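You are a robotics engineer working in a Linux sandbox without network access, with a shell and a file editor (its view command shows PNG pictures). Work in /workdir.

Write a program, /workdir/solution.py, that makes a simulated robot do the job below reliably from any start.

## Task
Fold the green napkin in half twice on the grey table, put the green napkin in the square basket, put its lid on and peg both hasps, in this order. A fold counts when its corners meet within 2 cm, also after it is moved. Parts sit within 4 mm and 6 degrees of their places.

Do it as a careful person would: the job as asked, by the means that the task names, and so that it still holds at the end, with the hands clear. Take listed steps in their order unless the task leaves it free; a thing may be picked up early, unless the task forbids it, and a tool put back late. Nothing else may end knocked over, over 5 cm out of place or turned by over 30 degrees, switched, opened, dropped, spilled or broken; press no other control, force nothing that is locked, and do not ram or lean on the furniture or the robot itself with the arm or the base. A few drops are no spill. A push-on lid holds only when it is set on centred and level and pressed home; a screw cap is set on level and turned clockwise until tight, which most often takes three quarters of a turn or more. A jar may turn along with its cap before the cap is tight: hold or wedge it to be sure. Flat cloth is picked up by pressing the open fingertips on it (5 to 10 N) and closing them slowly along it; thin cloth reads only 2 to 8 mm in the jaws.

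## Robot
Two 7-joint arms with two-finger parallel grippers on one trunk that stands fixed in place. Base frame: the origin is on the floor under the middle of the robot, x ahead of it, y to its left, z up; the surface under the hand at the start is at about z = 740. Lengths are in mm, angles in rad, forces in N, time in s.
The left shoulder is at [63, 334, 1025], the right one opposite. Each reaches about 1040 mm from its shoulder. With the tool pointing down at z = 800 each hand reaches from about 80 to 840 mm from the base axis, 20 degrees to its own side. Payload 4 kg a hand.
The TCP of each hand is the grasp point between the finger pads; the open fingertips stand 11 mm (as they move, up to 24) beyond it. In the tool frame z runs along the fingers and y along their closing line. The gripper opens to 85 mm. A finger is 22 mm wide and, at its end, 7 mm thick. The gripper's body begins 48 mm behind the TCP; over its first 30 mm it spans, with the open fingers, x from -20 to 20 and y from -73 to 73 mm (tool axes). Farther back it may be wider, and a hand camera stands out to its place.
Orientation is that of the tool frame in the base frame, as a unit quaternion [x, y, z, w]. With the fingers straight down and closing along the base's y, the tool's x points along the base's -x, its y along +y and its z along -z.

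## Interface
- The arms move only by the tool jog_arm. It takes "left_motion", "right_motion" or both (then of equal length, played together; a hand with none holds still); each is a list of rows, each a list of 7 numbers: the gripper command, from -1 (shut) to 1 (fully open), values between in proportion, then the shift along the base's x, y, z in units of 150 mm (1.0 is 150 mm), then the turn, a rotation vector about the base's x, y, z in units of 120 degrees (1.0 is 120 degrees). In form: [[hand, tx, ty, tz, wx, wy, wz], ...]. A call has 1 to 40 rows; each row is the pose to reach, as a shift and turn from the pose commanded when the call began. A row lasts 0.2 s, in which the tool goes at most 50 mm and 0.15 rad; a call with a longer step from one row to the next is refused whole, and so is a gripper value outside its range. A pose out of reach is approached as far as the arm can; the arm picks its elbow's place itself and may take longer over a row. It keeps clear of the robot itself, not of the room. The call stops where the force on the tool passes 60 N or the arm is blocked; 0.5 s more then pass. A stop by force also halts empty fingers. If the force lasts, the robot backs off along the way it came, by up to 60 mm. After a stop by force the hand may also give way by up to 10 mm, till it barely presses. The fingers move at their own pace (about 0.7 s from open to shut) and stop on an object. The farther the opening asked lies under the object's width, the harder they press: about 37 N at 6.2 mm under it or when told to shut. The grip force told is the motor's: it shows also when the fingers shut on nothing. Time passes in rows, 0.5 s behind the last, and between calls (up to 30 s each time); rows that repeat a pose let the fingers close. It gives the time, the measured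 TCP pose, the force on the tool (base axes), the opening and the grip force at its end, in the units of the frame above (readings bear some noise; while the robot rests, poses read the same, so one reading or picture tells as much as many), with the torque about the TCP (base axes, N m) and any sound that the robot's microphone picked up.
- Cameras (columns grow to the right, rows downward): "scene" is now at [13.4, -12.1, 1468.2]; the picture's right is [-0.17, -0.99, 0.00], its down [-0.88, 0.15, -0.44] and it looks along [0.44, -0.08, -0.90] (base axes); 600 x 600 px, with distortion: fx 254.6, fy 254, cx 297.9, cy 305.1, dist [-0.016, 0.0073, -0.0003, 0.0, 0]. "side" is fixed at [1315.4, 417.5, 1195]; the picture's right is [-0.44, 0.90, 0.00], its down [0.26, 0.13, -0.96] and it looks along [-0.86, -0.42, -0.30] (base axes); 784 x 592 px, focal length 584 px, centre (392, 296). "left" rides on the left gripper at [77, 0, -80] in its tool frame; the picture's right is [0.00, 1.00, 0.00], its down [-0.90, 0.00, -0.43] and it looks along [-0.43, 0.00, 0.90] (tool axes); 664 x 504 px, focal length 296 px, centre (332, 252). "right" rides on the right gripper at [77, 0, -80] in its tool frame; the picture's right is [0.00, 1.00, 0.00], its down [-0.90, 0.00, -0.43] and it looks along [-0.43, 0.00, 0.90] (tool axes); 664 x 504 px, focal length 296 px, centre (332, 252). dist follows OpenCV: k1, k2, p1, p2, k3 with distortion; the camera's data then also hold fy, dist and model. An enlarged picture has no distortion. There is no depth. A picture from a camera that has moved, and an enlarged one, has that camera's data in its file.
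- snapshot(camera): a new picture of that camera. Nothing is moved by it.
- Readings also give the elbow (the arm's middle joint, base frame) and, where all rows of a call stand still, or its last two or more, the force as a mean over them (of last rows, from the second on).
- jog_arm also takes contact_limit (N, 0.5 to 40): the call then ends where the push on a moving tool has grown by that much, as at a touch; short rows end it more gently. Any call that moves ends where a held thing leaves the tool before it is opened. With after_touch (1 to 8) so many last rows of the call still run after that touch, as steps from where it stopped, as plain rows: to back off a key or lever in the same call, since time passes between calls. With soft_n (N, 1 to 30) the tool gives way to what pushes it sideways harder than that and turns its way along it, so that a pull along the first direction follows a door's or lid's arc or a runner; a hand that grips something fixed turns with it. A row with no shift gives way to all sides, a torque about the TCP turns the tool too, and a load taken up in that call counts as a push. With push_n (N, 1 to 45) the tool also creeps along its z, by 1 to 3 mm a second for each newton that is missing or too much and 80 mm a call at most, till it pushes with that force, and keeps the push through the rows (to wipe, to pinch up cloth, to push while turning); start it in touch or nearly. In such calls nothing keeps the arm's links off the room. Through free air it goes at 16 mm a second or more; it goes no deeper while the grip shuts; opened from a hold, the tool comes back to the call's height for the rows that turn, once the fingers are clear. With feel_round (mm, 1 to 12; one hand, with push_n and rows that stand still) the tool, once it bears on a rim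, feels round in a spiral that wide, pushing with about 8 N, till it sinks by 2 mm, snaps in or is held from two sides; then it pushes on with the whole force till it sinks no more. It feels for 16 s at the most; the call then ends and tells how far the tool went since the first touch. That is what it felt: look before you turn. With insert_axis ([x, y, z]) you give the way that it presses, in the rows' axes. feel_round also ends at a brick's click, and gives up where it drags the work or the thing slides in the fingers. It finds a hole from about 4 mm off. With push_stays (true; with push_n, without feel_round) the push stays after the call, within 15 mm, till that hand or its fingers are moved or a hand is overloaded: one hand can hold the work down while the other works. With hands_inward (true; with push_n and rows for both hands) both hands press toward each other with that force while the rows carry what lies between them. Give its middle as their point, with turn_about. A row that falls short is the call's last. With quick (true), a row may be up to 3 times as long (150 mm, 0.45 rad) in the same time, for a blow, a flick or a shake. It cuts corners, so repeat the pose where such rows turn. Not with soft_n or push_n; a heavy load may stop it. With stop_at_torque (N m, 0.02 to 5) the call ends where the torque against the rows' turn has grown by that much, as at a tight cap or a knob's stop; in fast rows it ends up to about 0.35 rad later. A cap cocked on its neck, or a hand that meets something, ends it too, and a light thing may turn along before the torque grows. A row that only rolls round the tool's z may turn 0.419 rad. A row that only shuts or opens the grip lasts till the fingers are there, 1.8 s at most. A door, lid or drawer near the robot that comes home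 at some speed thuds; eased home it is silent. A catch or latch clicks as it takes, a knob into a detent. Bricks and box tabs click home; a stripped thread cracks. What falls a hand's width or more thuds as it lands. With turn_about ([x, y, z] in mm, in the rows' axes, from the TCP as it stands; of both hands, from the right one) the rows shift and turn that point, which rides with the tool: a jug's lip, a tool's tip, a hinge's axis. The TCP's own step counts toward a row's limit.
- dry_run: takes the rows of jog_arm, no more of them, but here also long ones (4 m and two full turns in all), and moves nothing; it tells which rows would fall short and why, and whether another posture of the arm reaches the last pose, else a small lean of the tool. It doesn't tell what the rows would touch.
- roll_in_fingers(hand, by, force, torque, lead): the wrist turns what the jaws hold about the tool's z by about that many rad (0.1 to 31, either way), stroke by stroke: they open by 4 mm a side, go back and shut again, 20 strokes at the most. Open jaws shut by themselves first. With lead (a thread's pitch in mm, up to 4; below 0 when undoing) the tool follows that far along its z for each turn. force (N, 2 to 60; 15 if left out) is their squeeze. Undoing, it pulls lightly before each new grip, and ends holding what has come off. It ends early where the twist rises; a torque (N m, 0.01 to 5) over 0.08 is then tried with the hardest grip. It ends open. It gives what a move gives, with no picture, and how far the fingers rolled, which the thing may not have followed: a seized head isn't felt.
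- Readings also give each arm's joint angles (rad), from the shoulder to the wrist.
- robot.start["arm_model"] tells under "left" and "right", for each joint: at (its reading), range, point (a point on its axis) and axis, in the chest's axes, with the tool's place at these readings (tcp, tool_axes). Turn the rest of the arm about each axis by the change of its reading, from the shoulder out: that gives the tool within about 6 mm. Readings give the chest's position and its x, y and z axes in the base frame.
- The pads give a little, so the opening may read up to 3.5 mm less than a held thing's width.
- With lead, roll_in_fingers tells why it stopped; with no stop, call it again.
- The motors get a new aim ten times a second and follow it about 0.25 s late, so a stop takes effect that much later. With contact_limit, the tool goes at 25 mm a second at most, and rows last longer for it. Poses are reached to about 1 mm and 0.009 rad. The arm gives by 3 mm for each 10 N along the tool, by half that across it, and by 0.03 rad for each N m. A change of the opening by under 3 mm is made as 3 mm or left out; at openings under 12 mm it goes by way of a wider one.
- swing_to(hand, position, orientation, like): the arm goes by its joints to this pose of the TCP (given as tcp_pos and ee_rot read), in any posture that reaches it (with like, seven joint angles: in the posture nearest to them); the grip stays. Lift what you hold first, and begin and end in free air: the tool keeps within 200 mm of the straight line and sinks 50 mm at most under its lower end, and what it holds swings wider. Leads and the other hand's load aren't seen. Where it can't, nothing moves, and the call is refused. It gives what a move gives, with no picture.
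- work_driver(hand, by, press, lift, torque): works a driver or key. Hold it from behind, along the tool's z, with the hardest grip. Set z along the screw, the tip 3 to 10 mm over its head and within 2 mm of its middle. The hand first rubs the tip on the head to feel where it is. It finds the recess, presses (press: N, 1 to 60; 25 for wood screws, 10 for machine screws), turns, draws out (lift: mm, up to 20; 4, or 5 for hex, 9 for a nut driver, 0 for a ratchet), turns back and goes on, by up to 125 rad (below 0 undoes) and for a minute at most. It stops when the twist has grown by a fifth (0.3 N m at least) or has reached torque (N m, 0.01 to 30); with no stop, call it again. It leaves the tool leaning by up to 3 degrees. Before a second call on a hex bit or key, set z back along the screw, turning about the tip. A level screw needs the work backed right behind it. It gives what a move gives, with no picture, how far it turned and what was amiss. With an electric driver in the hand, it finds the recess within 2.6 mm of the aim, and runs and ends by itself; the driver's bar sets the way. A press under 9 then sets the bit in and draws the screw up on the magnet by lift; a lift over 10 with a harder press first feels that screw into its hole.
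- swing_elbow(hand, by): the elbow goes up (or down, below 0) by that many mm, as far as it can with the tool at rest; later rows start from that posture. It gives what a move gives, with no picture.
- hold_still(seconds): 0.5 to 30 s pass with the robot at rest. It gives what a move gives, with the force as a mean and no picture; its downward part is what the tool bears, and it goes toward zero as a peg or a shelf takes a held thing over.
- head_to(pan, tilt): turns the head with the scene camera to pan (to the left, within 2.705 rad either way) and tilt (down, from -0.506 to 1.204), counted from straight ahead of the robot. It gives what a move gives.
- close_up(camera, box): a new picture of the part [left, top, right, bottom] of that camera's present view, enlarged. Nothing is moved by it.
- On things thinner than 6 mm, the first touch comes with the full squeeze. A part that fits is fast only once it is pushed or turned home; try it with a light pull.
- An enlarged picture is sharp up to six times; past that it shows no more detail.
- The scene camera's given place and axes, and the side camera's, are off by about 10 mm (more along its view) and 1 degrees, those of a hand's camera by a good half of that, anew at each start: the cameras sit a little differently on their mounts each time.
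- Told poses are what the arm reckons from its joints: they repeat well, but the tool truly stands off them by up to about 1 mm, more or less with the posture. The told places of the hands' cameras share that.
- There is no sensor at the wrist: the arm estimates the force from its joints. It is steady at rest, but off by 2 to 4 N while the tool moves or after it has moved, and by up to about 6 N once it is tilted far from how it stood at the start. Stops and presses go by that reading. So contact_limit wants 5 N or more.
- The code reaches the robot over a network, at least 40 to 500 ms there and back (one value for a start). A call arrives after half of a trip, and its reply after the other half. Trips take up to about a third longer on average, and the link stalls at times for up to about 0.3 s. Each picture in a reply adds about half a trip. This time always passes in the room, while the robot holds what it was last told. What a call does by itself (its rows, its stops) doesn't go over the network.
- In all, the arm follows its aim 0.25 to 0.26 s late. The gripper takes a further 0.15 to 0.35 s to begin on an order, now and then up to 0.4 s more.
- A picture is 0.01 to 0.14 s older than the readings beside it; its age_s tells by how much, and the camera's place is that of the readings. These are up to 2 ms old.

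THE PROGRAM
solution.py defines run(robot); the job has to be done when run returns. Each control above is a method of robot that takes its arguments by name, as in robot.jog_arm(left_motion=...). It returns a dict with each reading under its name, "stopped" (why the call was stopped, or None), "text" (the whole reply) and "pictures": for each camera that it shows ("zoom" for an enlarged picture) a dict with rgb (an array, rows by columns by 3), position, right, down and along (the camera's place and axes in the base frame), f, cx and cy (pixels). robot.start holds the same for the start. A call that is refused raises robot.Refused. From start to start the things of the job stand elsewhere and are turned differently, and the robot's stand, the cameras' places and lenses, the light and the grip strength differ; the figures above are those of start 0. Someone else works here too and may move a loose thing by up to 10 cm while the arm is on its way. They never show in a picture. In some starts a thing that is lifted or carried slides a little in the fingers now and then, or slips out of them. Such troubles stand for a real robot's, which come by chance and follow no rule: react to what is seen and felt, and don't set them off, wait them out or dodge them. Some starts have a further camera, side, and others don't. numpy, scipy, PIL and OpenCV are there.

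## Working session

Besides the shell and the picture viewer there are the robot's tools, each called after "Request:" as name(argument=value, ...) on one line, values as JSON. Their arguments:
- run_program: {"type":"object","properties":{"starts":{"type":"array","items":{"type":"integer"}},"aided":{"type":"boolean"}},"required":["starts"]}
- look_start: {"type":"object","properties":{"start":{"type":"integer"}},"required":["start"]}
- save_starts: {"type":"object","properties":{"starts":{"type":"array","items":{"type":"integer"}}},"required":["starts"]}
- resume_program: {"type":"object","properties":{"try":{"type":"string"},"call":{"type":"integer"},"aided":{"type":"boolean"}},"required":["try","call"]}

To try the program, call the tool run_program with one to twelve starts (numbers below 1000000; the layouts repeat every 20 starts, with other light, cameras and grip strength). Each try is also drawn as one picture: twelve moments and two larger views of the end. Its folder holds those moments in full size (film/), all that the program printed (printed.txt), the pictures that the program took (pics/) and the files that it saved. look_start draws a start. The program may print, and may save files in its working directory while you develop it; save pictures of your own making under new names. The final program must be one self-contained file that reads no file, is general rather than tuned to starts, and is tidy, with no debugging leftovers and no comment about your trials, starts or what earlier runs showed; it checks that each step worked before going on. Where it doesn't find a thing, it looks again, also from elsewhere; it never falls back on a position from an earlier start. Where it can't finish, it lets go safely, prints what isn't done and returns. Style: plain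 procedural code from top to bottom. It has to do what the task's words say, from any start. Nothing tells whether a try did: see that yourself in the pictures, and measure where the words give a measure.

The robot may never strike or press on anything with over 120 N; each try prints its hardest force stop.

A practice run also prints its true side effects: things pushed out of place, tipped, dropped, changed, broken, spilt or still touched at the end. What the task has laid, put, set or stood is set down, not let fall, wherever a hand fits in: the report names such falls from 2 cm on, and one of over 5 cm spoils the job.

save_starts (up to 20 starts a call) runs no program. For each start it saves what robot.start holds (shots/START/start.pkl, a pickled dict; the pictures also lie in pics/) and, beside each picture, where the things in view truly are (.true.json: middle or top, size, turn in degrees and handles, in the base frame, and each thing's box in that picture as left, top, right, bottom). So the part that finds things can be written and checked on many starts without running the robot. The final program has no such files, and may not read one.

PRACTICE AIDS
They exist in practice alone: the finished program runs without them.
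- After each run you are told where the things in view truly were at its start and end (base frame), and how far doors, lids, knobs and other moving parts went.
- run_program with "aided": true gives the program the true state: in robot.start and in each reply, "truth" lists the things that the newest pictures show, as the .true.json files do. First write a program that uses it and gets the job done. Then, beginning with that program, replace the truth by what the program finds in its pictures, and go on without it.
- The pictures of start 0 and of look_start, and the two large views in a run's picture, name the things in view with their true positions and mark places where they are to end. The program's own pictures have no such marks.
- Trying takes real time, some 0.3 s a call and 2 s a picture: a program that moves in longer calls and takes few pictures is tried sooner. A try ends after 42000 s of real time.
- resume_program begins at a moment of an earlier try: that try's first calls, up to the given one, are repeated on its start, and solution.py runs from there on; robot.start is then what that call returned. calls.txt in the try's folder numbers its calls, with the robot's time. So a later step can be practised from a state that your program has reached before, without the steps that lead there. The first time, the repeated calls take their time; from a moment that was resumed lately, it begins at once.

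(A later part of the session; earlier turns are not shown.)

View /workdir/v/a.jpg

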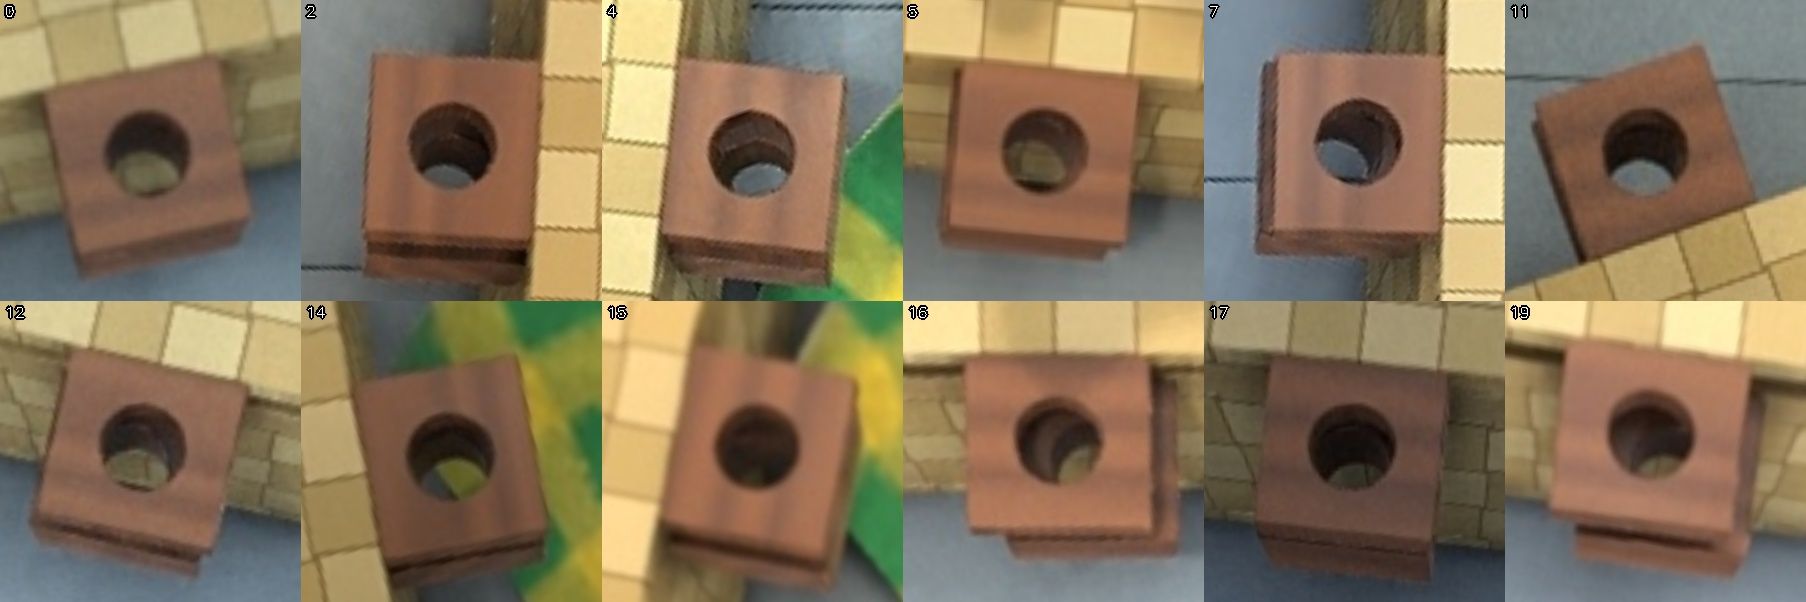

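```bash
cd /workdir; ls; ls src tools 2>/dev/null; wc -l src/*.py; cat src/lib3.py src/dbg.py
```

```text
__pycache__
pics
runs
shots
solution.py
src
start0
tools
v
src:
cals.py
chain.py
chain2.py
chain3.py
cloth.py
cloth2.py
cloth3.py
cloth4.py
cloth5.py
dbg.py
exp1.py
exp10.py
exp11.py
exp12.py
exp13.py
exp14.py
exp15.py
exp16.py
exp17.py
exp18.py
exp19.py
exp2.py
exp20.py
exp21.py
exp22.py
exp23.py
exp24.py
exp25.py
exp26.py
exp3.py
exp4.py
exp5.py
exp6.py
exp7.py
exp8.py
exp9.py
lib0.py
lib1.py
lib2.py
lib3.py

tools:
cal.py
crop.py
ear2.py
ear3.py
earpic.py
ears.py
f1.py
fake.py
flat.py
heap.py
kin.py
l6.py
ld.py
mk.sh
mk7.sh
mk8.sh
mont.py
p1.py
rect.py
sum.py
sum2.py
sum3.py
sv.py
t_fake.py
t_hold.py
tips.py
tr.py
tri.py
     1 src/cals.py
    55 src/chain.py
    52 src/chain2.py
    57 src/chain3.py
   173 src/cloth.py
   275 src/cloth2.py
   287 src/cloth3.py
   286 src/cloth4.py
   324 src/cloth5.py
    28 src/dbg.py
    30 src/exp1.py
    63 src/exp10.py
    63 src/exp11.py
    74 src/exp12.py
    37 src/exp13.py
    37 src/exp14.py
    25 src/exp15.py
    45 src/exp16.py
    26 src/exp17.py
    23 src/exp18.py
    31 src/exp19.py
    65 src/exp2.py
    44 src/exp20.py
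    31 src/exp21.py
    38 src/exp22.py
    36 src/exp23.py
    34 src/exp24.py
    30 src/exp25.py
    28 src/exp26.py
    80 src/exp3.py
    82 src/exp4.py
    71 src/exp5.py
    22 src/exp6.py
    31 src/exp7.py
    44 src/exp8.py
    35 src/exp9.py
    87 src/lib0.py
   151 src/lib1.py
   154 src/lib2.py
   154 src/lib3.py
  3209 total
import re
import time
import cv2
import numpy as np
from scipy.optimize import least_squares
from scipy.spatial.transform import Rotation

HANDS = ("left", "right")
SIDE = {"left": 1, "right": -1}
SHOULDER = {"left": np.array([60.0, 335.0, 1025.0]), "right": np.array([60.0, -335.0, 1025.0])}
TABLE_Z = 740.0
UP = np.array([0.0, 0.0, 1.0])
TIP = 24.3
now = {}
grip = {"left": 85.0, "right": 85.0}

def note(reply):
    now.update({k: v for k, v in reply.items() if k != "pictures"})
    return reply

def where(hand):
    return np.array(now[hand + "_tcp_pos"], float)

def facing(hand):
    return Rotation.from_quat(now[hand + "_ee_rot"])

def gap(hand):
    return now[hand + "_gripper_width"]

def at(xy, z):
    return np.array([xy[0], xy[1], z], float)

def unit(angle):
    return np.array([np.cos(angle), np.sin(angle)])

def heading(v):
    return np.arctan2(v[1], v[0])

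def nearest(angle, to, period):
    return to + (angle - to + period / 2) % period - period / 2

def tool(yaw, lean=(0, 0)):
    """Fingers down, the camera toward yaw, the wrist leaning by lean (rad along x and y)."""
    return Rotation.from_rotvec([-lean[1], lean[0], 0]) * Rotation.from_euler("xz", [np.pi, yaw])

def bearing(hand, xy):
    return heading(np.asarray(xy)[:2] - SHOULDER[hand][:2])

def reaches(hand, pos, rot):
    return 272 < np.linalg.norm(pos - 309.5 * rot.apply(UP) - SHOULDER[hand]) < 718

def play(robot, tracks, regardless=False, **options):
    """Sends rows of (position, orientation, opening) for one hand or both, in as many calls as they need."""
    while True:
        jump = max(max(np.linalg.norm(t[0][0] - where(h)) / 49, (t[0][1] * facing(h).inv()).magnitude() / 0.145) for h, t in tracks.items())
        lead = np.arange(1, np.ceil(jump)) / np.ceil(jump)
        tracks = {h: [(where(h) + s * (t[0][0] - where(h)), Rotation.from_rotvec(s * (t[0][1] * facing(h).inv()).as_rotvec()) * facing(h), t[0][2]) for s in lead] + t
                  for h, t in tracks.items()}
        turned = np.max([[(rot * facing(h).inv()).magnitude() for _, rot, _ in t[:40]] for h, t in tracks.items()], axis=0)
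        count = np.argmax(np.r_[turned > 2.8, True])
        motions = {h + "_motion": [[float(np.clip(width / 42.5 - 1, -1, 1)), *((pos - where(h)) / 150).tolist(),
                                    *((rot * facing(h).inv()).as_rotvec() / np.radians(120)).tolist()]
                                   for pos, rot, width in t[:count]] for h, t in tracks.items()}
        reply = note(robot.jog_arm(**motions, **options))
        grip.update({h: t[count - 1][2] for h, t in tracks.items()})
        if reply["stopped"]:
            log('stopped', reply['stopped'][:110])
            if not (regardless and "left the tool" in reply["stopped"]):
                return reply
            count = int(re.search(r"row (\d+)", reply["stopped"])[1])
            reply = dict(reply, stopped=None)
        tracks = {h: t[count:] for h, t in tracks.items()}
        if not any(tracks.values()):
            return reply

def move(robot, speed=230.0, **goals):
    """goals: hand=[(pos, rot or None, width or None), ...]"""
    options = {k: goals.pop(k) for k in list(goals) if k not in HANDS}
    state = {h: (where(h), facing(h), grip[h]) for h in goals}
    tracks = {h: [] for h in goals}
    for leg in range(len(next(iter(goals.values())))):
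        ends, turns, rows = {}, {}, 1
        for h in goals:
            goal = list(goals[h][leg]) + [None, None]
            ends[h] = tuple(state[h][i] if goal[i] is None else goal[i] for i in range(3))
            middle = tool(bearing(h, (state[h][0] + ends[h][0]) / 2))
            turns[h] = middle, (state[h][1] * middle.inv()).as_rotvec(), (ends[h][1] * middle.inv()).as_rotvec()
            rows = max(rows, np.linalg.norm(ends[h][0] - state[h][0]) / (0.2 * speed), np.linalg.norm(turns[h][2] - turns[h][1]) / 0.135)
        rows = int(np.ceil(rows))
        for h in goals:
            middle, a, b = turns[h]
            for s in np.arange(1, rows + 1) / rows:
                tracks[h].append((state[h][0] + s * (ends[h][0] - state[h][0]), Rotation.from_rotvec(a + s * (b - a)) * middle, ends[h][2]))
            state[h] = ends[h]
    reply = play(robot, tracks, **options)
    for h in goals:
        e = np.linalg.norm(where(h) - state[h][0]), (facing(h) * state[h][1].inv()).magnitude()
        if not reply['stopped'] and (e[0] > 6 or e[1] > 0.04) and 'push_n' not in options: log('SHORT', h, np.round(e, 2), state[h][0].round(), now[h + '_joint angles'])
    return reply

def stand(robot, hand, pos, rot):
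    like = [-SIDE[hand] * bearing(hand, pos), 0.4, 0, 1.5, 0, 1.25, 0]
    note(robot.swing_to(hand=hand, position=list(map(float, pos)), orientation=rot.as_quat().tolist(), like=like))

def project(pic, points):
    d = np.asarray(points, float) - pic["position"]
    depth = d @ pic["along"]
    return np.stack([pic["cx"] + pic["f"] * (d @ pic["right"]) / depth, pic["cy"] + pic["f"] * (d @ pic["down"]) / depth], -1)

def top_view(pic, centre, half, z=TABLE_Z + 1, step=1.0):
    """rows along x, columns along y"""
    a = np.arange(-half, half + step / 2, step)
    x, y = np.meshgrid(centre[0] + a, centre[1] + a, indexing="ij")
    uv = project(pic, np.stack([x, y, np.full_like(x, z)], -1)).astype(np.float32)
    return cv2.remap(pic["rgb"], uv[..., 0] - 0.5, uv[..., 1] - 0.5, cv2.INTER_LINEAR)

camera_error = {"left": np.zeros(6), "right": np.zeros(6)}

def corrected(pic, error):
    """The picture with its camera shifted (mm) and turned (rad) in its own axes."""
    axes = np.array([pic["right"], pic["down"], pic["along"]]).T
    right, down, along = (axes @ Rotation.from_rotvec(error[3:]).as_matrix()).T
    return dict(pic, position=pic["position"] + axes @ error[:3], right=right, down=down, along=along)

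def on_plane(pic, uv, z):
    rays = np.outer(uv[:, 0] - pic["cx"], pic["right"]) + np.outer(uv[:, 1] - pic["cy"], pic["down"]) + pic["f"] * np.asarray(pic["along"])
    return (pic["position"] + rays * ((z - pic["position"][2]) / rays[:, 2])[:, None])[:, :2]

def mount_error(pics, centre, z):
    sift = cv2.SIFT_create(1500, contrastThreshold=0.01)
    found = []
    for pic in pics:
        keys, looks = sift.detectAndCompute(cv2.cvtColor(top_view(pic, centre, 200, z, 0.8), cv2.COLOR_RGB2GRAY), None)
        xy = (np.array([k.pt[::-1] for k in keys]) - 0.25) * 0.8 - 200 + centre
        uv = project(pic, np.c_[xy, np.full(len(xy), z)])
        seen = (uv > 8).all(1) & (uv < (656, 295)).all(1)
        found.append((uv[seen], xy[seen], looks[seen]))
    pairs = []
    for i in range(len(pics)):
        for j in range(i):
            best = cv2.BFMatcher().knnMatch(found[i][2], found[j][2], k=2)
            a, b = np.array([(p.queryIdx, p.trainIdx) for p, q in best if p.distance < 0.75 * q.distance], int).reshape(-1, 2).T
            near = np.linalg.norm(found[i][1][a] - found[j][1][b], axis=1) < 45
            pairs.append((i, j, found[i][0][a[near]], found[j][0][b[near]]))

    def misses(error):
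        cams = [corrected(pic, error) for pic in pics]
        return np.concatenate([(on_plane(cams[i], a, z) - on_plane(cams[j], b, z)).ravel() for i, j, a, b in pairs])

    error = np.zeros(6)
    for scale in (6, 2, 0.5):
        error = least_squares(misses, error, loss="cauchy", f_scale=scale, x_scale=[1, 1, 1, .003, .003, .003]).x
    r = np.linalg.norm(misses(error).reshape(-1, 2), axis=1)
    return error, (r < 1.5).sum(), len(r)

LAYOUTS = {0: [413, -354, 1079, 376, 18, 1059], 1: [478, -259, 996, 441, 132, 1071], 2: [470, -561, 1019, 376, 0, 1042], 3: [498, -382, 1021, 535, 97, 1003], 4: [519, -430, 1044, 454, 75, 1024], 5: [508, -530, 1034, 376, 10, 992], 6: [480, -518, 1078, 374, 41, 1059], 7: [492, -569, 1017, 376, -10, 1035], 8: [461, -473, 1084, 375, 21, 1009], 9: [420, -345, 1087, 541, 48, 1092], 10: [500, -373, 1010, 455, 67, 1073], 11: [472, -270, 1027, 520, 159, 1024], 12: [496, -223, 1001, 525, 142, 1033], 13: [472, -344, 1054, 375, 28, 1035], 14: [469, -370, 1079, 376, 27, 1017], 15: [434, -327, 1078, 376, 18, 1005], 16: [490, -236, 993, 502, 209, 1035], 17: [462, -286, 1014, 436, 146, 1094], 18: [486, -243, 1025, 436, 145, 1094], 19: [407, -477, 1099, 543, -27, 1060]}
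LOG = open('log.txt', 'w')
def log(*a):
    print(*a, file=LOG, flush=True)
def layout_of(robot):
    v = np.array(list(robot.start['right_tcp_pos']) + list(robot.start['left_tcp_pos']))
    return min(LAYOUTS, key=lambda k: np.abs(v - LAYOUTS[k]).sum())
def P(*a): return np.array(a, float)
def tr(reply=None, name="green napkin"):
    for t in (reply or now).get('truth', []):
        if t['name'] == name: return t
def rep(tag, hands=HANDS):
    log(tag, 't=%.1f' % now['t'], 'wall=%.0f' % (time.time() - T0), ' | '.join('%s %s F%s w%.1f g%.0f q3 %.1f q7 %.1f' % (h[0], now[h+'_tcp_pos'], np.round(now[h+'_contact_force']).astype(int).tolist(), now[h+'_gripper_width'], now[h+'_grasp_force'], now[h+'_joint angles'][2], now[h+'_joint angles'][6]) for h in hands))
def trs(name): return [t for t in now.get('truth', []) if t['name'] == name]
T0 = time.time()
NPIC = [0]
def snap(robot, cam, box=None, tag=''):
    import pickle
    r = note(robot.close_up(camera=cam, box=box) if box else robot.snapshot(camera=cam))
    t = tr(r)
    pic = r['pictures']['zoom' if box else cam]
    NPIC[0] += 1
    name = 'p%02d_%s_%s' % (NPIC[0], cam, tag)
    cv2.imwrite(name + '.jpg', pic['rgb'][..., ::-1], [1, 96])
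    pickle.dump(({k: v for k, v in pic.items() if k != 'rgb'}, dict(now)), open(name + '.pkl', 'wb'))
    log('   ', name, *([np.array(t['own_corners'], int).tolist(), t['lies_open'], t['top_z']] if t else []))
    return pic
```

```bash
cd /workdir; cat src/cloth5.py
```

```text
NAPKIN = 358.0
VIEW = 330

def photo(robot, hand, tag=''):
    return corrected(snap(robot, hand, tag=tag), camera_error[hand])

def square(centre, yaw, long, wide):
    return np.array([centre + a * long / 2 * unit(yaw) + b * wide / 2 * unit(yaw + np.pi / 2) for a, b in ((1, 1), (1, -1), (-1, -1), (-1, 1))])

def paint(shape, polygons):
    mask = np.zeros(shape, np.uint8)
    for p in polygons:
        cv2.fillConvexPoly(mask, cv2.convexHull(np.round(np.asarray(p)[:, ::-1]).astype(np.int32)), 1)
    return mask

def disc(radius):
    return cv2.getStructuringElement(cv2.MORPH_ELLIPSE, (2 * radius + 1, 2 * radius + 1))

def outlines(things):
    return [square(c, yaw, *size) for c, yaw in things for size in ((236, 236), (304, 44))]

def tints(view):
    """Red and blue against green, with the table's grey as 1."""
    rgb = cv2.GaussianBlur(view.astype(np.float32), (0, 0), 1) + 3
    red, blue = rgb[..., 0] / rgb[..., 1], rgb[..., 2] / rgb[..., 1]
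    grey = (rgb[..., 1] > 70) & (np.abs(red - 0.93) < 0.2) & (np.abs(blue - 1.05) < 0.2)
    return red / np.median(red[grey]), blue / np.median(blue[grey]), rgb[..., 1]

def cloth_in(pic, centre, things):
    red, blue, light = tints(top_view(pic, centre, VIEW))
    coloured = (np.minimum(red, blue) < 0.68) & (blue < 0.93) & (light > 20)
    hidden = [np.r_[p, on_plane(pic, project(pic, np.c_[p, np.full(4, top)]), TABLE_Z)] for thing, top in things for p in outlines([thing])]
    coloured &= cv2.dilate(paint(red.shape, [p - centre + VIEW for p in hidden]), disc(3)) == 0
    green = cv2.morphologyEx((coloured & (red < 0.8)).astype(np.uint8), cv2.MORPH_OPEN, disc(1))
    return coloured & (cv2.dilate(green, disc(26)) > 0)

def survey(robot, y, things, tag='top'):
    centre = np.array([480.0, y])
    move(robot, **{h: [(at(centre + (0, SIDE[h] * 130), 1050), tool(SIDE[h] * np.pi / 2), 50)] for h in HANDS})
    left, right = (cloth_in(photo(robot, h, tag), centre, things) for h in HANDS)
    mask = cv2.morphologyEx(np.c_[right[:, :VIEW], left[:, VIEW:]].astype(np.uint8), cv2.MORPH_OPEN, disc(1))
    rim = max(cv2.findContours(mask, cv2.RETR_EXTERNAL, cv2.CHAIN_APPROX_NONE)[0], key=cv2.contourArea)
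    return rim[:, 0, ::-1] + centre - VIEW

def area(rim):
    return cv2.contourArea(rim.astype(np.float32))

def raster(rim, origin, yaw, size, polygons=()):
    """The outline filled in, rows along yaw, with origin in the middle."""
    axes = np.array([unit(yaw), unit(yaw + np.pi / 2)]).T
    mask = np.zeros((2 * size + 1, 2 * size + 1), np.uint8)
    cv2.fillPoly(mask, [np.round(((rim - origin) @ axes + size)[:, ::-1]).astype(np.int32)], 1)
    return mask, paint(mask.shape, [(p - origin) @ axes + size for p in polygons]), axes

def pose(hand, tip, yaw, lean=(0, 0)):
    """The pose with the shut fingertips at tip, leaning further only as far as the arm's reach needs."""
    wrist = tip - (TIP + 309.5) * tool(yaw, lean).apply(UP) - SHOULDER[hand]
    away = unit(heading(wrist)) * (1 if np.linalg.norm(wrist) < 500 else -1)
    for extra in np.arange(0, 1.2, 0.03):
        rot = tool(yaw, lean + extra * away)
        if reaches(hand, tip - TIP * rot.apply(UP), rot):
            break
    return tip - TIP * rot.apply(UP), rot

def tip_of(hand):
    return where(hand) + TIP * facing(hand).apply(UP)

def hold_between(left, right, inward=()):
    """Two fingertip places as their middle, span and line (from right to left)."""
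    return dict(middle=(left + right) / 2, span=np.linalg.norm(left - right), line=nearest(heading(left - right), np.pi / 2, 2 * np.pi), inward=inward, hands=HANDS)

def pair(hold, z, lean=(0, 0), width=None, **changes):
    hold = dict(dict(splay=0.03, across=False), **{**hold, **changes})
    along = unit(hold["line"])
    yaw = {h: hold["line"] + (-np.pi / 2 if hold["across"] else np.pi * ((h == "right") != (h in hold["inward"]))) for h in HANDS}
    return {h: pose(h, at(hold["middle"] + SIDE[h] * hold["span"] / 2 * along, z), yaw[h], lean + SIDE[h] * hold["splay"] * along) + (width,) for h in hold["hands"]}

def carry(robot, poses, **options):
    return move(robot, regardless=True, **{h: [p[h] for p in poses] for h in poses[0]}, **options)

def bring(robot, hold, z, middle, line, top):
    """Lifts the held cloth from z to top while it turns and goes to its new place."""
    steps = [dict(middle=hold["middle"] + s * (middle - hold["middle"]), line=hold["line"] + s * (line - hold["line"])) for s in (0.25, 0.5, 0.75, 1)]
    reply = carry(robot, [pair(hold, z + (top - z) * rise, **step) for step, rise in zip(steps, (0.4, 0.75, 1, 1))])
    hold.update(steps[-1])
    return reply

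def stroke(robot, hold, rows, **options):
    """Both hands alike: rows of a shift from where they stand and an opening."""
    return play(robot, {h: [(where(h) + shift, facing(h), width) for shift, width in rows] for h in hold["hands"]}, regardless=True, **options)

def pinch(robot, hold, width, direct=False, plough=(0, 0), lean=(0, 0), push=9):
    """Presses the open fingertips on the cloth, gathers a ridge between them and takes hold of it."""
    shorter = 57.15 - np.sqrt(57.15 ** 2 - (width / 2 - 5) ** 2)
    if carry(robot, [pair(hold, 830, lean, width), pair(hold, TABLE_Z + 4 - shorter + width / 2 * np.linalg.norm(lean), lean, width)])["stopped"]:
        return False
    widths = np.r_[[width] * 4, np.linspace(width, 14, int((width - 14) / 6) + 1), [7, 0, 0, 0] if direct else []]
    stroke(robot, hold, [(at(plough, 0) * (width - max(w, 4)) / 2, w) for w in widths], push_n=push); rep('gathered')
    hold["middle"] = hold["middle"] + np.array(plough) * (width - max(widths[-1], 4)) / 2
    if not direct:
        stroke(robot, hold, [(8 * UP, 17)])
        stroke(robot, hold, [(0 * UP, 0)])
    if max(map(gap, hold["hands"])) > 9:
        note(robot.hold_still(seconds=1))
    rep('PINCH')
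    return min(map(gap, hold["hands"])) > 1.3

def let_go(robot, hold):
    move(robot, **{h: [(at(where(h), TABLE_Z + TIP + 18), tool(heading(facing(h).apply([1, 0, 0])))), (None, None, 50), (None,), (at(where(h), 880),)] for h in hold["hands"]})

def inside(rim, point):
    return cv2.pointPolygonTest(rim.astype(np.float32), tuple(map(float, point)), True)

def sides_of(rim, last_way):
    """Pairs of the outline's tips with the way out across them, the likeliest edge of the napkin first."""
    tips = cv2.approxPolyDP(cv2.convexHull(rim.astype(np.float32)), 8, True)[:, 0]
    sides = []
    for i, j in zip(*np.triu_indices(len(tips), 1)):
        a, b = sorted((tips[i], tips[j]), key=lambda p: -p[1])
        length = np.linalg.norm(a - b)
        way = unit(heading(a - b) + np.pi / 2)
        way *= np.sign(way @ (a - rim.mean(0)))
        bulge = ((rim - a) @ way).max()
        dent = -min(0, *(inside(rim, p) for p in np.linspace(a, b, 12)))
        crooked = [np.mean([abs(inside(rim, tip - s * way)) for s in (25, 50, 75, 100, 125)]) for tip in (a, b)]
        score = min(length, NAPKIN - 20) - 1.2 * bulge - 0.6 * dent - 1.5 * np.minimum(crooked, 25).sum() + DICE.normal(0, 6)
        score = a @ unit(0.95) + b @ unit(-0.95) if last_way is None else score - 70 * (way @ last_way > 0.8)
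        if 150 < length < NAPKIN + 25:
            sides.append((score, a, b, way, max(crooked) + bulge < 14))
    return [side[1:] for side in sorted(sides, key=lambda side: -side[0])]

def pinch_spots(rim, line, footprint, things, near):
    """For each hand the places that it reaches with both fingers on the cloth and clear of other things."""
    mask, blocked, axes = raster(rim, rim.mean(0), line, 300, outlines(things))
    fits = cv2.erode(mask, np.ones(footprint, np.uint8)) > cv2.dilate(blocked, np.ones((51, 125), np.uint8))
    spots = rim.mean(0) + (np.argwhere(fits) - 300) @ axes.T
    return {h: spots[(spots[:, 0] > near + 32) & (np.abs(np.linalg.norm(spots - SHOULDER[h][:2], axis=1) - 488) < 224)] for h in HANDS}

def closest(points, to):
    return points[np.argmin(np.linalg.norm(points - to, axis=1))] if len(points) else np.full(2, np.inf)

def edge_hold(rim, last_way, things, near):
    """Where to pinch the two ends of an edge, and whether that edge will face ahead or back."""
    for a, b, way, clean in sides_of(rim, last_way):
        spots = pinch_spots(rim, heading(a - b), (27, 75) if clean else (17, 65), things, near)
        for tips in sorted([(a, b), (b, a)], key=lambda t: (t[1] - t[0]) @ (0.6 * np.sign(way[1]), 1)):
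            found = [closest(spots[h], tip) for h, tip in zip(HANDS, tips)]
            if np.linalg.norm(np.subtract(found, tips), axis=1).max() < 105:
                hold = hold_between(*found)
                hold["inward"] = [h for h, p in zip(HANDS, found) if np.pi / 2 + SIDE[h] * (hold["line"] - np.pi / 2 - bearing(h, p)) > 2.7]
                if hold["span"] > (190 if hold["inward"] else 130) and np.sin(hold["line"]) > -0.35:
                    return hold, np.sign(way @ unit(hold["line"] - np.pi / 2))
    return None, 0

def tip_hold(rim, things, near, deep=False):
    """Where one hand can pinch an outlying tip of the cloth, or the top layer alone."""
    spots = pinch_spots(rim, np.pi / 2, (71, 111) if deep else (17, 65), things, near)
    way = unit(DICE.uniform(-np.pi, np.pi))
    if deep:
        tips = cv2.approxPolyDP(cv2.convexHull(rim.astype(np.float32)), 15, True)[:, 0]
        i = np.argmax(np.linalg.norm(tips - np.roll(tips, 1, 0), axis=1))
        way = unit(heading(tips[i] - tips[i - 1]) + np.pi / 2)
        way *= np.sign(way @ (rim.mean(0) - tips[i]))
    for hand in HANDS[::1 if rim.mean(0)[1] + 100 * way[1] > 0 else -1]:
        if len(spots[hand]):
            spot = spots[hand][np.argmax(spots[hand] @ way)]
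            return dict(middle=spot, span=0, line=np.pi / 2, inward=(), hands=(hand,)), np.sign(way[0])
    return None, 0

def spread(robot, hold, ahead, lane, near):
    """Lifts the napkin by an edge, pulls that taut and draws it out flat on the table."""
    log('HOLD', {k: np.round(v, 2).tolist() if k not in ('inward', 'hands') else v for k, v in hold.items()}, ahead)
    for idle in set(HANDS) - set(hold["hands"]):
        move(robot, **{idle: [(np.array([480, lane + SIDE[idle] * 350, 1050]),)]})
    if not pinch(robot, hold, 50):
        let_go(robot, hold)
        return False
    start, end = (235, 635) if ahead > 0 else (max(near + 495, 780), max(near + 95, 355))
    hold["span"] *= 0.98
    carry(robot, [pair(hold, 800)])
    bring(robot, hold, 800, np.array([start, lane]), np.pi / 2, 1090); rep('up')
    if hold["hands"] == HANDS:
        carry(robot, [pair(hold, 1090, span=345)], contact_limit=5); rep('stretch')
        hold["span"] = np.linalg.norm(tip_of("left") - tip_of("right")) - 5; log('span %.0f' % hold['span'])
    dwell(robot, hold['hands'][0])
    path = ((start + ahead * 45, 1055), (start + ahead * 125, 1010), (end, 770), (end, 760), (end - ahead * 18, 745))
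    carry(robot, [pair(hold, z, middle=np.array([x, lane])) for x, z in path], speed=200); rep('laid')
    rows = [(0, 0)] * 3 + [(w / 2, w) for w in (14, 23, 32, 41, 50)] + [(40, 50), (55, 50), (70, 50)]
    stroke(robot, hold, [(np.array([ahead * x, 0, 0]), w) for x, w in rows], push_n=6)
    stroke(robot, hold, [(25 * UP, 50), (60 * UP, 50)])
    return True

def dwell(robot, hand):
    for n in range(V['dwell'] + 1):
        snap(robot, hand, tag='air'); c = C()
        if c[3, 2] > 850: return
        log('AIR', n, (c[3] - c[2]).round(), (c[3] - c[0]).round(), np.linalg.norm(c[3] - c[[2, 0]], axis=1).round(), np.linalg.norm(c[1] - c[[2, 0]], axis=1).round())
        if n < V['dwell']: note(robot.hold_still(seconds=3))

def edge_line(rim, a, b):
    """A point and the direction of the rim's straight edge that runs from near a to near b."""
    along = (b - a) / np.linalg.norm(b - a)
    d = rim - a
    near = rim[(d @ along > 25) & ((rim - b) @ along < -25) & (np.abs(d @ [-along[1], along[0]]) < 25)]
    if len(near) < 20:
        return a, along
    vx, vy, x, y = cv2.fitLine(near.astype(np.float32), cv2.DIST_HUBER, 1, 0.01, 0.01).ravel()
    return np.array([x, y]), np.array([vx, vy])

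def crossing(a, b):
    return a[0] + a[1] * np.linalg.solve(np.c_[a[1], -b[1]], b[0] - a[0])[0]

def corners_of(rim):
    """The corners of the four-sided outline: far left, far right, near right, near left."""
    centre, size, angle = cv2.minAreaRect(rim.astype(np.float32))
    yaw = nearest(np.radians(angle), 0, np.pi / 2)
    box = square(np.array(centre), yaw, *(size if abs(np.cos(yaw - np.radians(angle))) > 0.5 else size[::-1]))
    edges = [edge_line(rim, box[i - 1], box[i]) for i in range(4)]
    return np.array([crossing(edges[i], edges[(i + 1) % 4]) for i in range(4)])

def misfit(rim, long, wide):
    """How far the outline is from a rectangle of this size: in its sides' lengths, along them and at its corners."""
    c = corners_of(rim)
    sizes = np.linalg.norm(c - np.roll(c, 1, 0), axis=1) - (long, wide, long, wide)
    stray = max(abs(inside(rim, p)) for i in range(4) for p in np.linspace(c[i - 1], c[i], 21)[3:-3])
    ears = [-inside(rim, p) for p in c]
    log('MISFIT', sizes.round(), 'stray %.1f' % stray, 'ears', np.round(ears), 'area %.3f' % (area(rim) / long / wide), c.round().tolist())
    return np.abs(sizes).max(), stray, max(ears)

def ears_of(rim):
    """For each corner how much of it is turned under, its tip as it would lie and the way in from there."""
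    c = corners_of(rim)
    ears = []
    for i in range(4):
        ways = [unit(heading(c[j] - c[i])) for j in (i - 1, (i + 1) % 4)]
        tip = crossing(*(edge_line(rim, c[i], c[i] + 115 * way) for way in ways))
        ears.append((-inside(rim, tip), tip, heading(ways[0] + ways[1])))
    log('EARS', [round(e[0]) for e in ears])
    return ears

def turn_out(robot, size, tip, way, lane):
    """Raises a ridge along the diagonal behind a tucked corner, which lets it spring open, and smooths it again."""
    hand = "left" if tip[1] > lane else "right"
    back, width = V['fix'][V['fixes'] % len(V['fix'])]; V['fixes'] += 1
    hold = dict(middle=tip + (2 * max(size, 12) + back) * unit(way), span=0, line=nearest(way, bearing(hand, tip), np.pi), inward=("right",), hands=(hand,), splay=0)
    pinch(robot, hold, width, direct=True)
    carry(robot, [pair(hold, 785)])
    for n in range(3):
        snap(robot, hand, tag='fix'); log('FIX', back, width, (C()[3] - tip_of(hand)).round(), np.linalg.norm(C()[3] - tip_of(hand)).round())
        if n < 2: note(robot.hold_still(seconds=2))
    carry(robot, [pair(hold, 745)])
    stroke(robot, hold, [(0 * UP, w) for w in (0, 0, 0, 14, 23, 32, 41, width, width)], push_n=6)
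    move(robot, **{hand: [(where(hand) + 60 * UP,), (at((480, lane + SIDE[hand] * 130), 950),)]})

def middle_hold(corners, insets, inward=()):
    left, right = (corners[0] + corners[3]) / 2, (corners[1] + corners[2]) / 2
    along = unit(heading(left - right))
    return hold_between(left - insets[0] * along, right + insets[1] * along, inward)

def set_free(robot, hands):
    back = {h: where(h) - 45 * facing(h).apply(UP) for h in hands}
    move(robot, speed=120, **{h: [(None, None, 22), (None,), (back[h],), pose(h, tip_of(h) - 45 * facing(h).apply(UP) + 50 * UP, heading(facing(h).apply([1, 0, 0])))] for h in hands})

def lay(robot, hold, end, line, way, run, top, tag):
    """Lifts till the layers hang together and draws them out on the table."""
    see(robot, tag + 'shut')
    carry(robot, [pair(hold, 770), pair(hold, 840)])
    bring(robot, hold, 840, end - run * way, line, top)
    hold['span'] += 2
    see(robot, tag + 'hang')
    path = ((run - 25, top - 52, 0), (run - 90, top - 62, 0.1), (100, 825, 0.27), (0, 753, 0.45))
    carry(robot, [pair(hold, z, lean * way, middle=end - back * way) for back, z, lean in path], speed=200); see(robot, tag + 'laid')

def roll(robot, hand, centre, out, into, radius, tilt, angles, sign=1):
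    """Carries the held end of the crease round its middle, over the cloth."""
    out, into = at(out, 0), at(into, 0)
    rows = []
    for a in angles:
        ray, level = (np.cos(a) * out + np.sin(a) * (np.cos(t) * into + np.sin(t) * UP) for t in (tilt, min(tilt, 0.7)))
        down = 0.48 * into - UP
        down -= (down @ level) * level
        down /= np.linalg.norm(down)
        rot = Rotation.from_matrix(np.c_[sign * level, np.cross(down, sign * level), down])
        tip = at(centre, 786) + radius * ray + 33 * down
        rows.append((tip - TIP * down, rot))
    return move(robot, regardless=True, speed=V.get('speed', 200), **{hand: rows})

def scoop(robot, hold, inward, depth, rise, follow):
    """The inner finger pins the layers while the outer one raises their fold against it."""
    hand, widest = hold["hands"][0], depth + 12
    def rows(width):
        tilt = np.arcsin(min(0.3, rise / max(width, 1)))
        shorter = 57.15 - np.sqrt(57.15 ** 2 - (width / 2 - 5) ** 2)
        z = TABLE_Z + (width / 2 + 7) * np.sin(tilt) - shorter * np.cos(tilt)
        return pair(hold, z, -tilt * inward, middle=hold["middle"] + (depth - follow * (widest - width) / 2 - width / 2 * np.cos(tilt) + shorter * np.sin(tilt)) * inward)[hand]
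    first = rows(widest)
    if carry(robot, [{hand: (first[0] + z * UP, first[1], widest)} for z in (80, 40, 4)])["stopped"]:
        return False
    see(robot, 'Tdown')
    widths = np.r_[[widest] * 4, np.linspace(widest, 8, int((widest - 8) / 4) + 1), 4, 0, 0, 0]
    play(robot, {hand: [(rows(max(w, 4))[0] - first[0] + where(hand), rows(max(w, 4))[1], ahead) for w, ahead in zip(widths, np.r_[widths[1:], 0])]}, regardless=True, push_n=8)
    hold["middle"] = tip_of(hand)[:2]
    if gap(hand) > 9:
        note(robot.hold_still(seconds=1))
    rep('SCOOP')
    return gap(hand) > 1.3

def haul(robot, hold, basket, length, top):
    """Draws the packet by its fold over the basket's wall and lays it on the bottom."""
    centre, way = basket[0], unit(nearest(basket[1], -np.pi / 2, np.pi / 2))
    start, gate = hold["middle"], centre - 150 * way
    reach = np.linalg.norm(gate - start)
    knots = np.array([start, start + reach / 3 * unit(hold["line"] - np.pi / 2), gate - reach / 3 * way, gate])
    rows = []
    for s in np.linspace(0, 1, 7)[1:]:
        middle = np.array([(1 - s) ** 3, 3 * s * (1 - s) ** 2, 3 * s * s * (1 - s), s ** 3]) @ knots
        ahead = np.array([(1 - s) ** 2, 2 * s * (1 - s), s * s]) @ np.diff(knots, axis=0)
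        rows.append(pair(hold, 741 + (top - 741) * min(1, s + 0.2), middle=middle, line=heading(ahead) + np.pi / 2))
    hold["line"] = heading(way) + np.pi / 2
    see(robot, 'Tshut')
    carry(robot, rows, speed=150); move(robot, left=[(at(centre - 150 * way + (-20, 220), 950), tool(0, (0, 0.8)))]); see(robot, 'Tgate', 'left')
    carry(robot, [pair(hold, z, middle=centre + d * way) for d, z in ((-85, top), (-45, 790))], speed=120); see(robot, 'Trim', 'left')
    carry(robot, [pair(hold, z, middle=centre + d * way) for d, z in ((0, 765), (length - 80, 753))], speed=120); see(robot, 'Tin', 'left')
    stroke(robot, hold, [(at(way * w / 2, 0), w) for w in (14, 20, 24, 24, 24)] + [(at(way * 12, z), 24) for z in (25, 50, 80, 120)])
```

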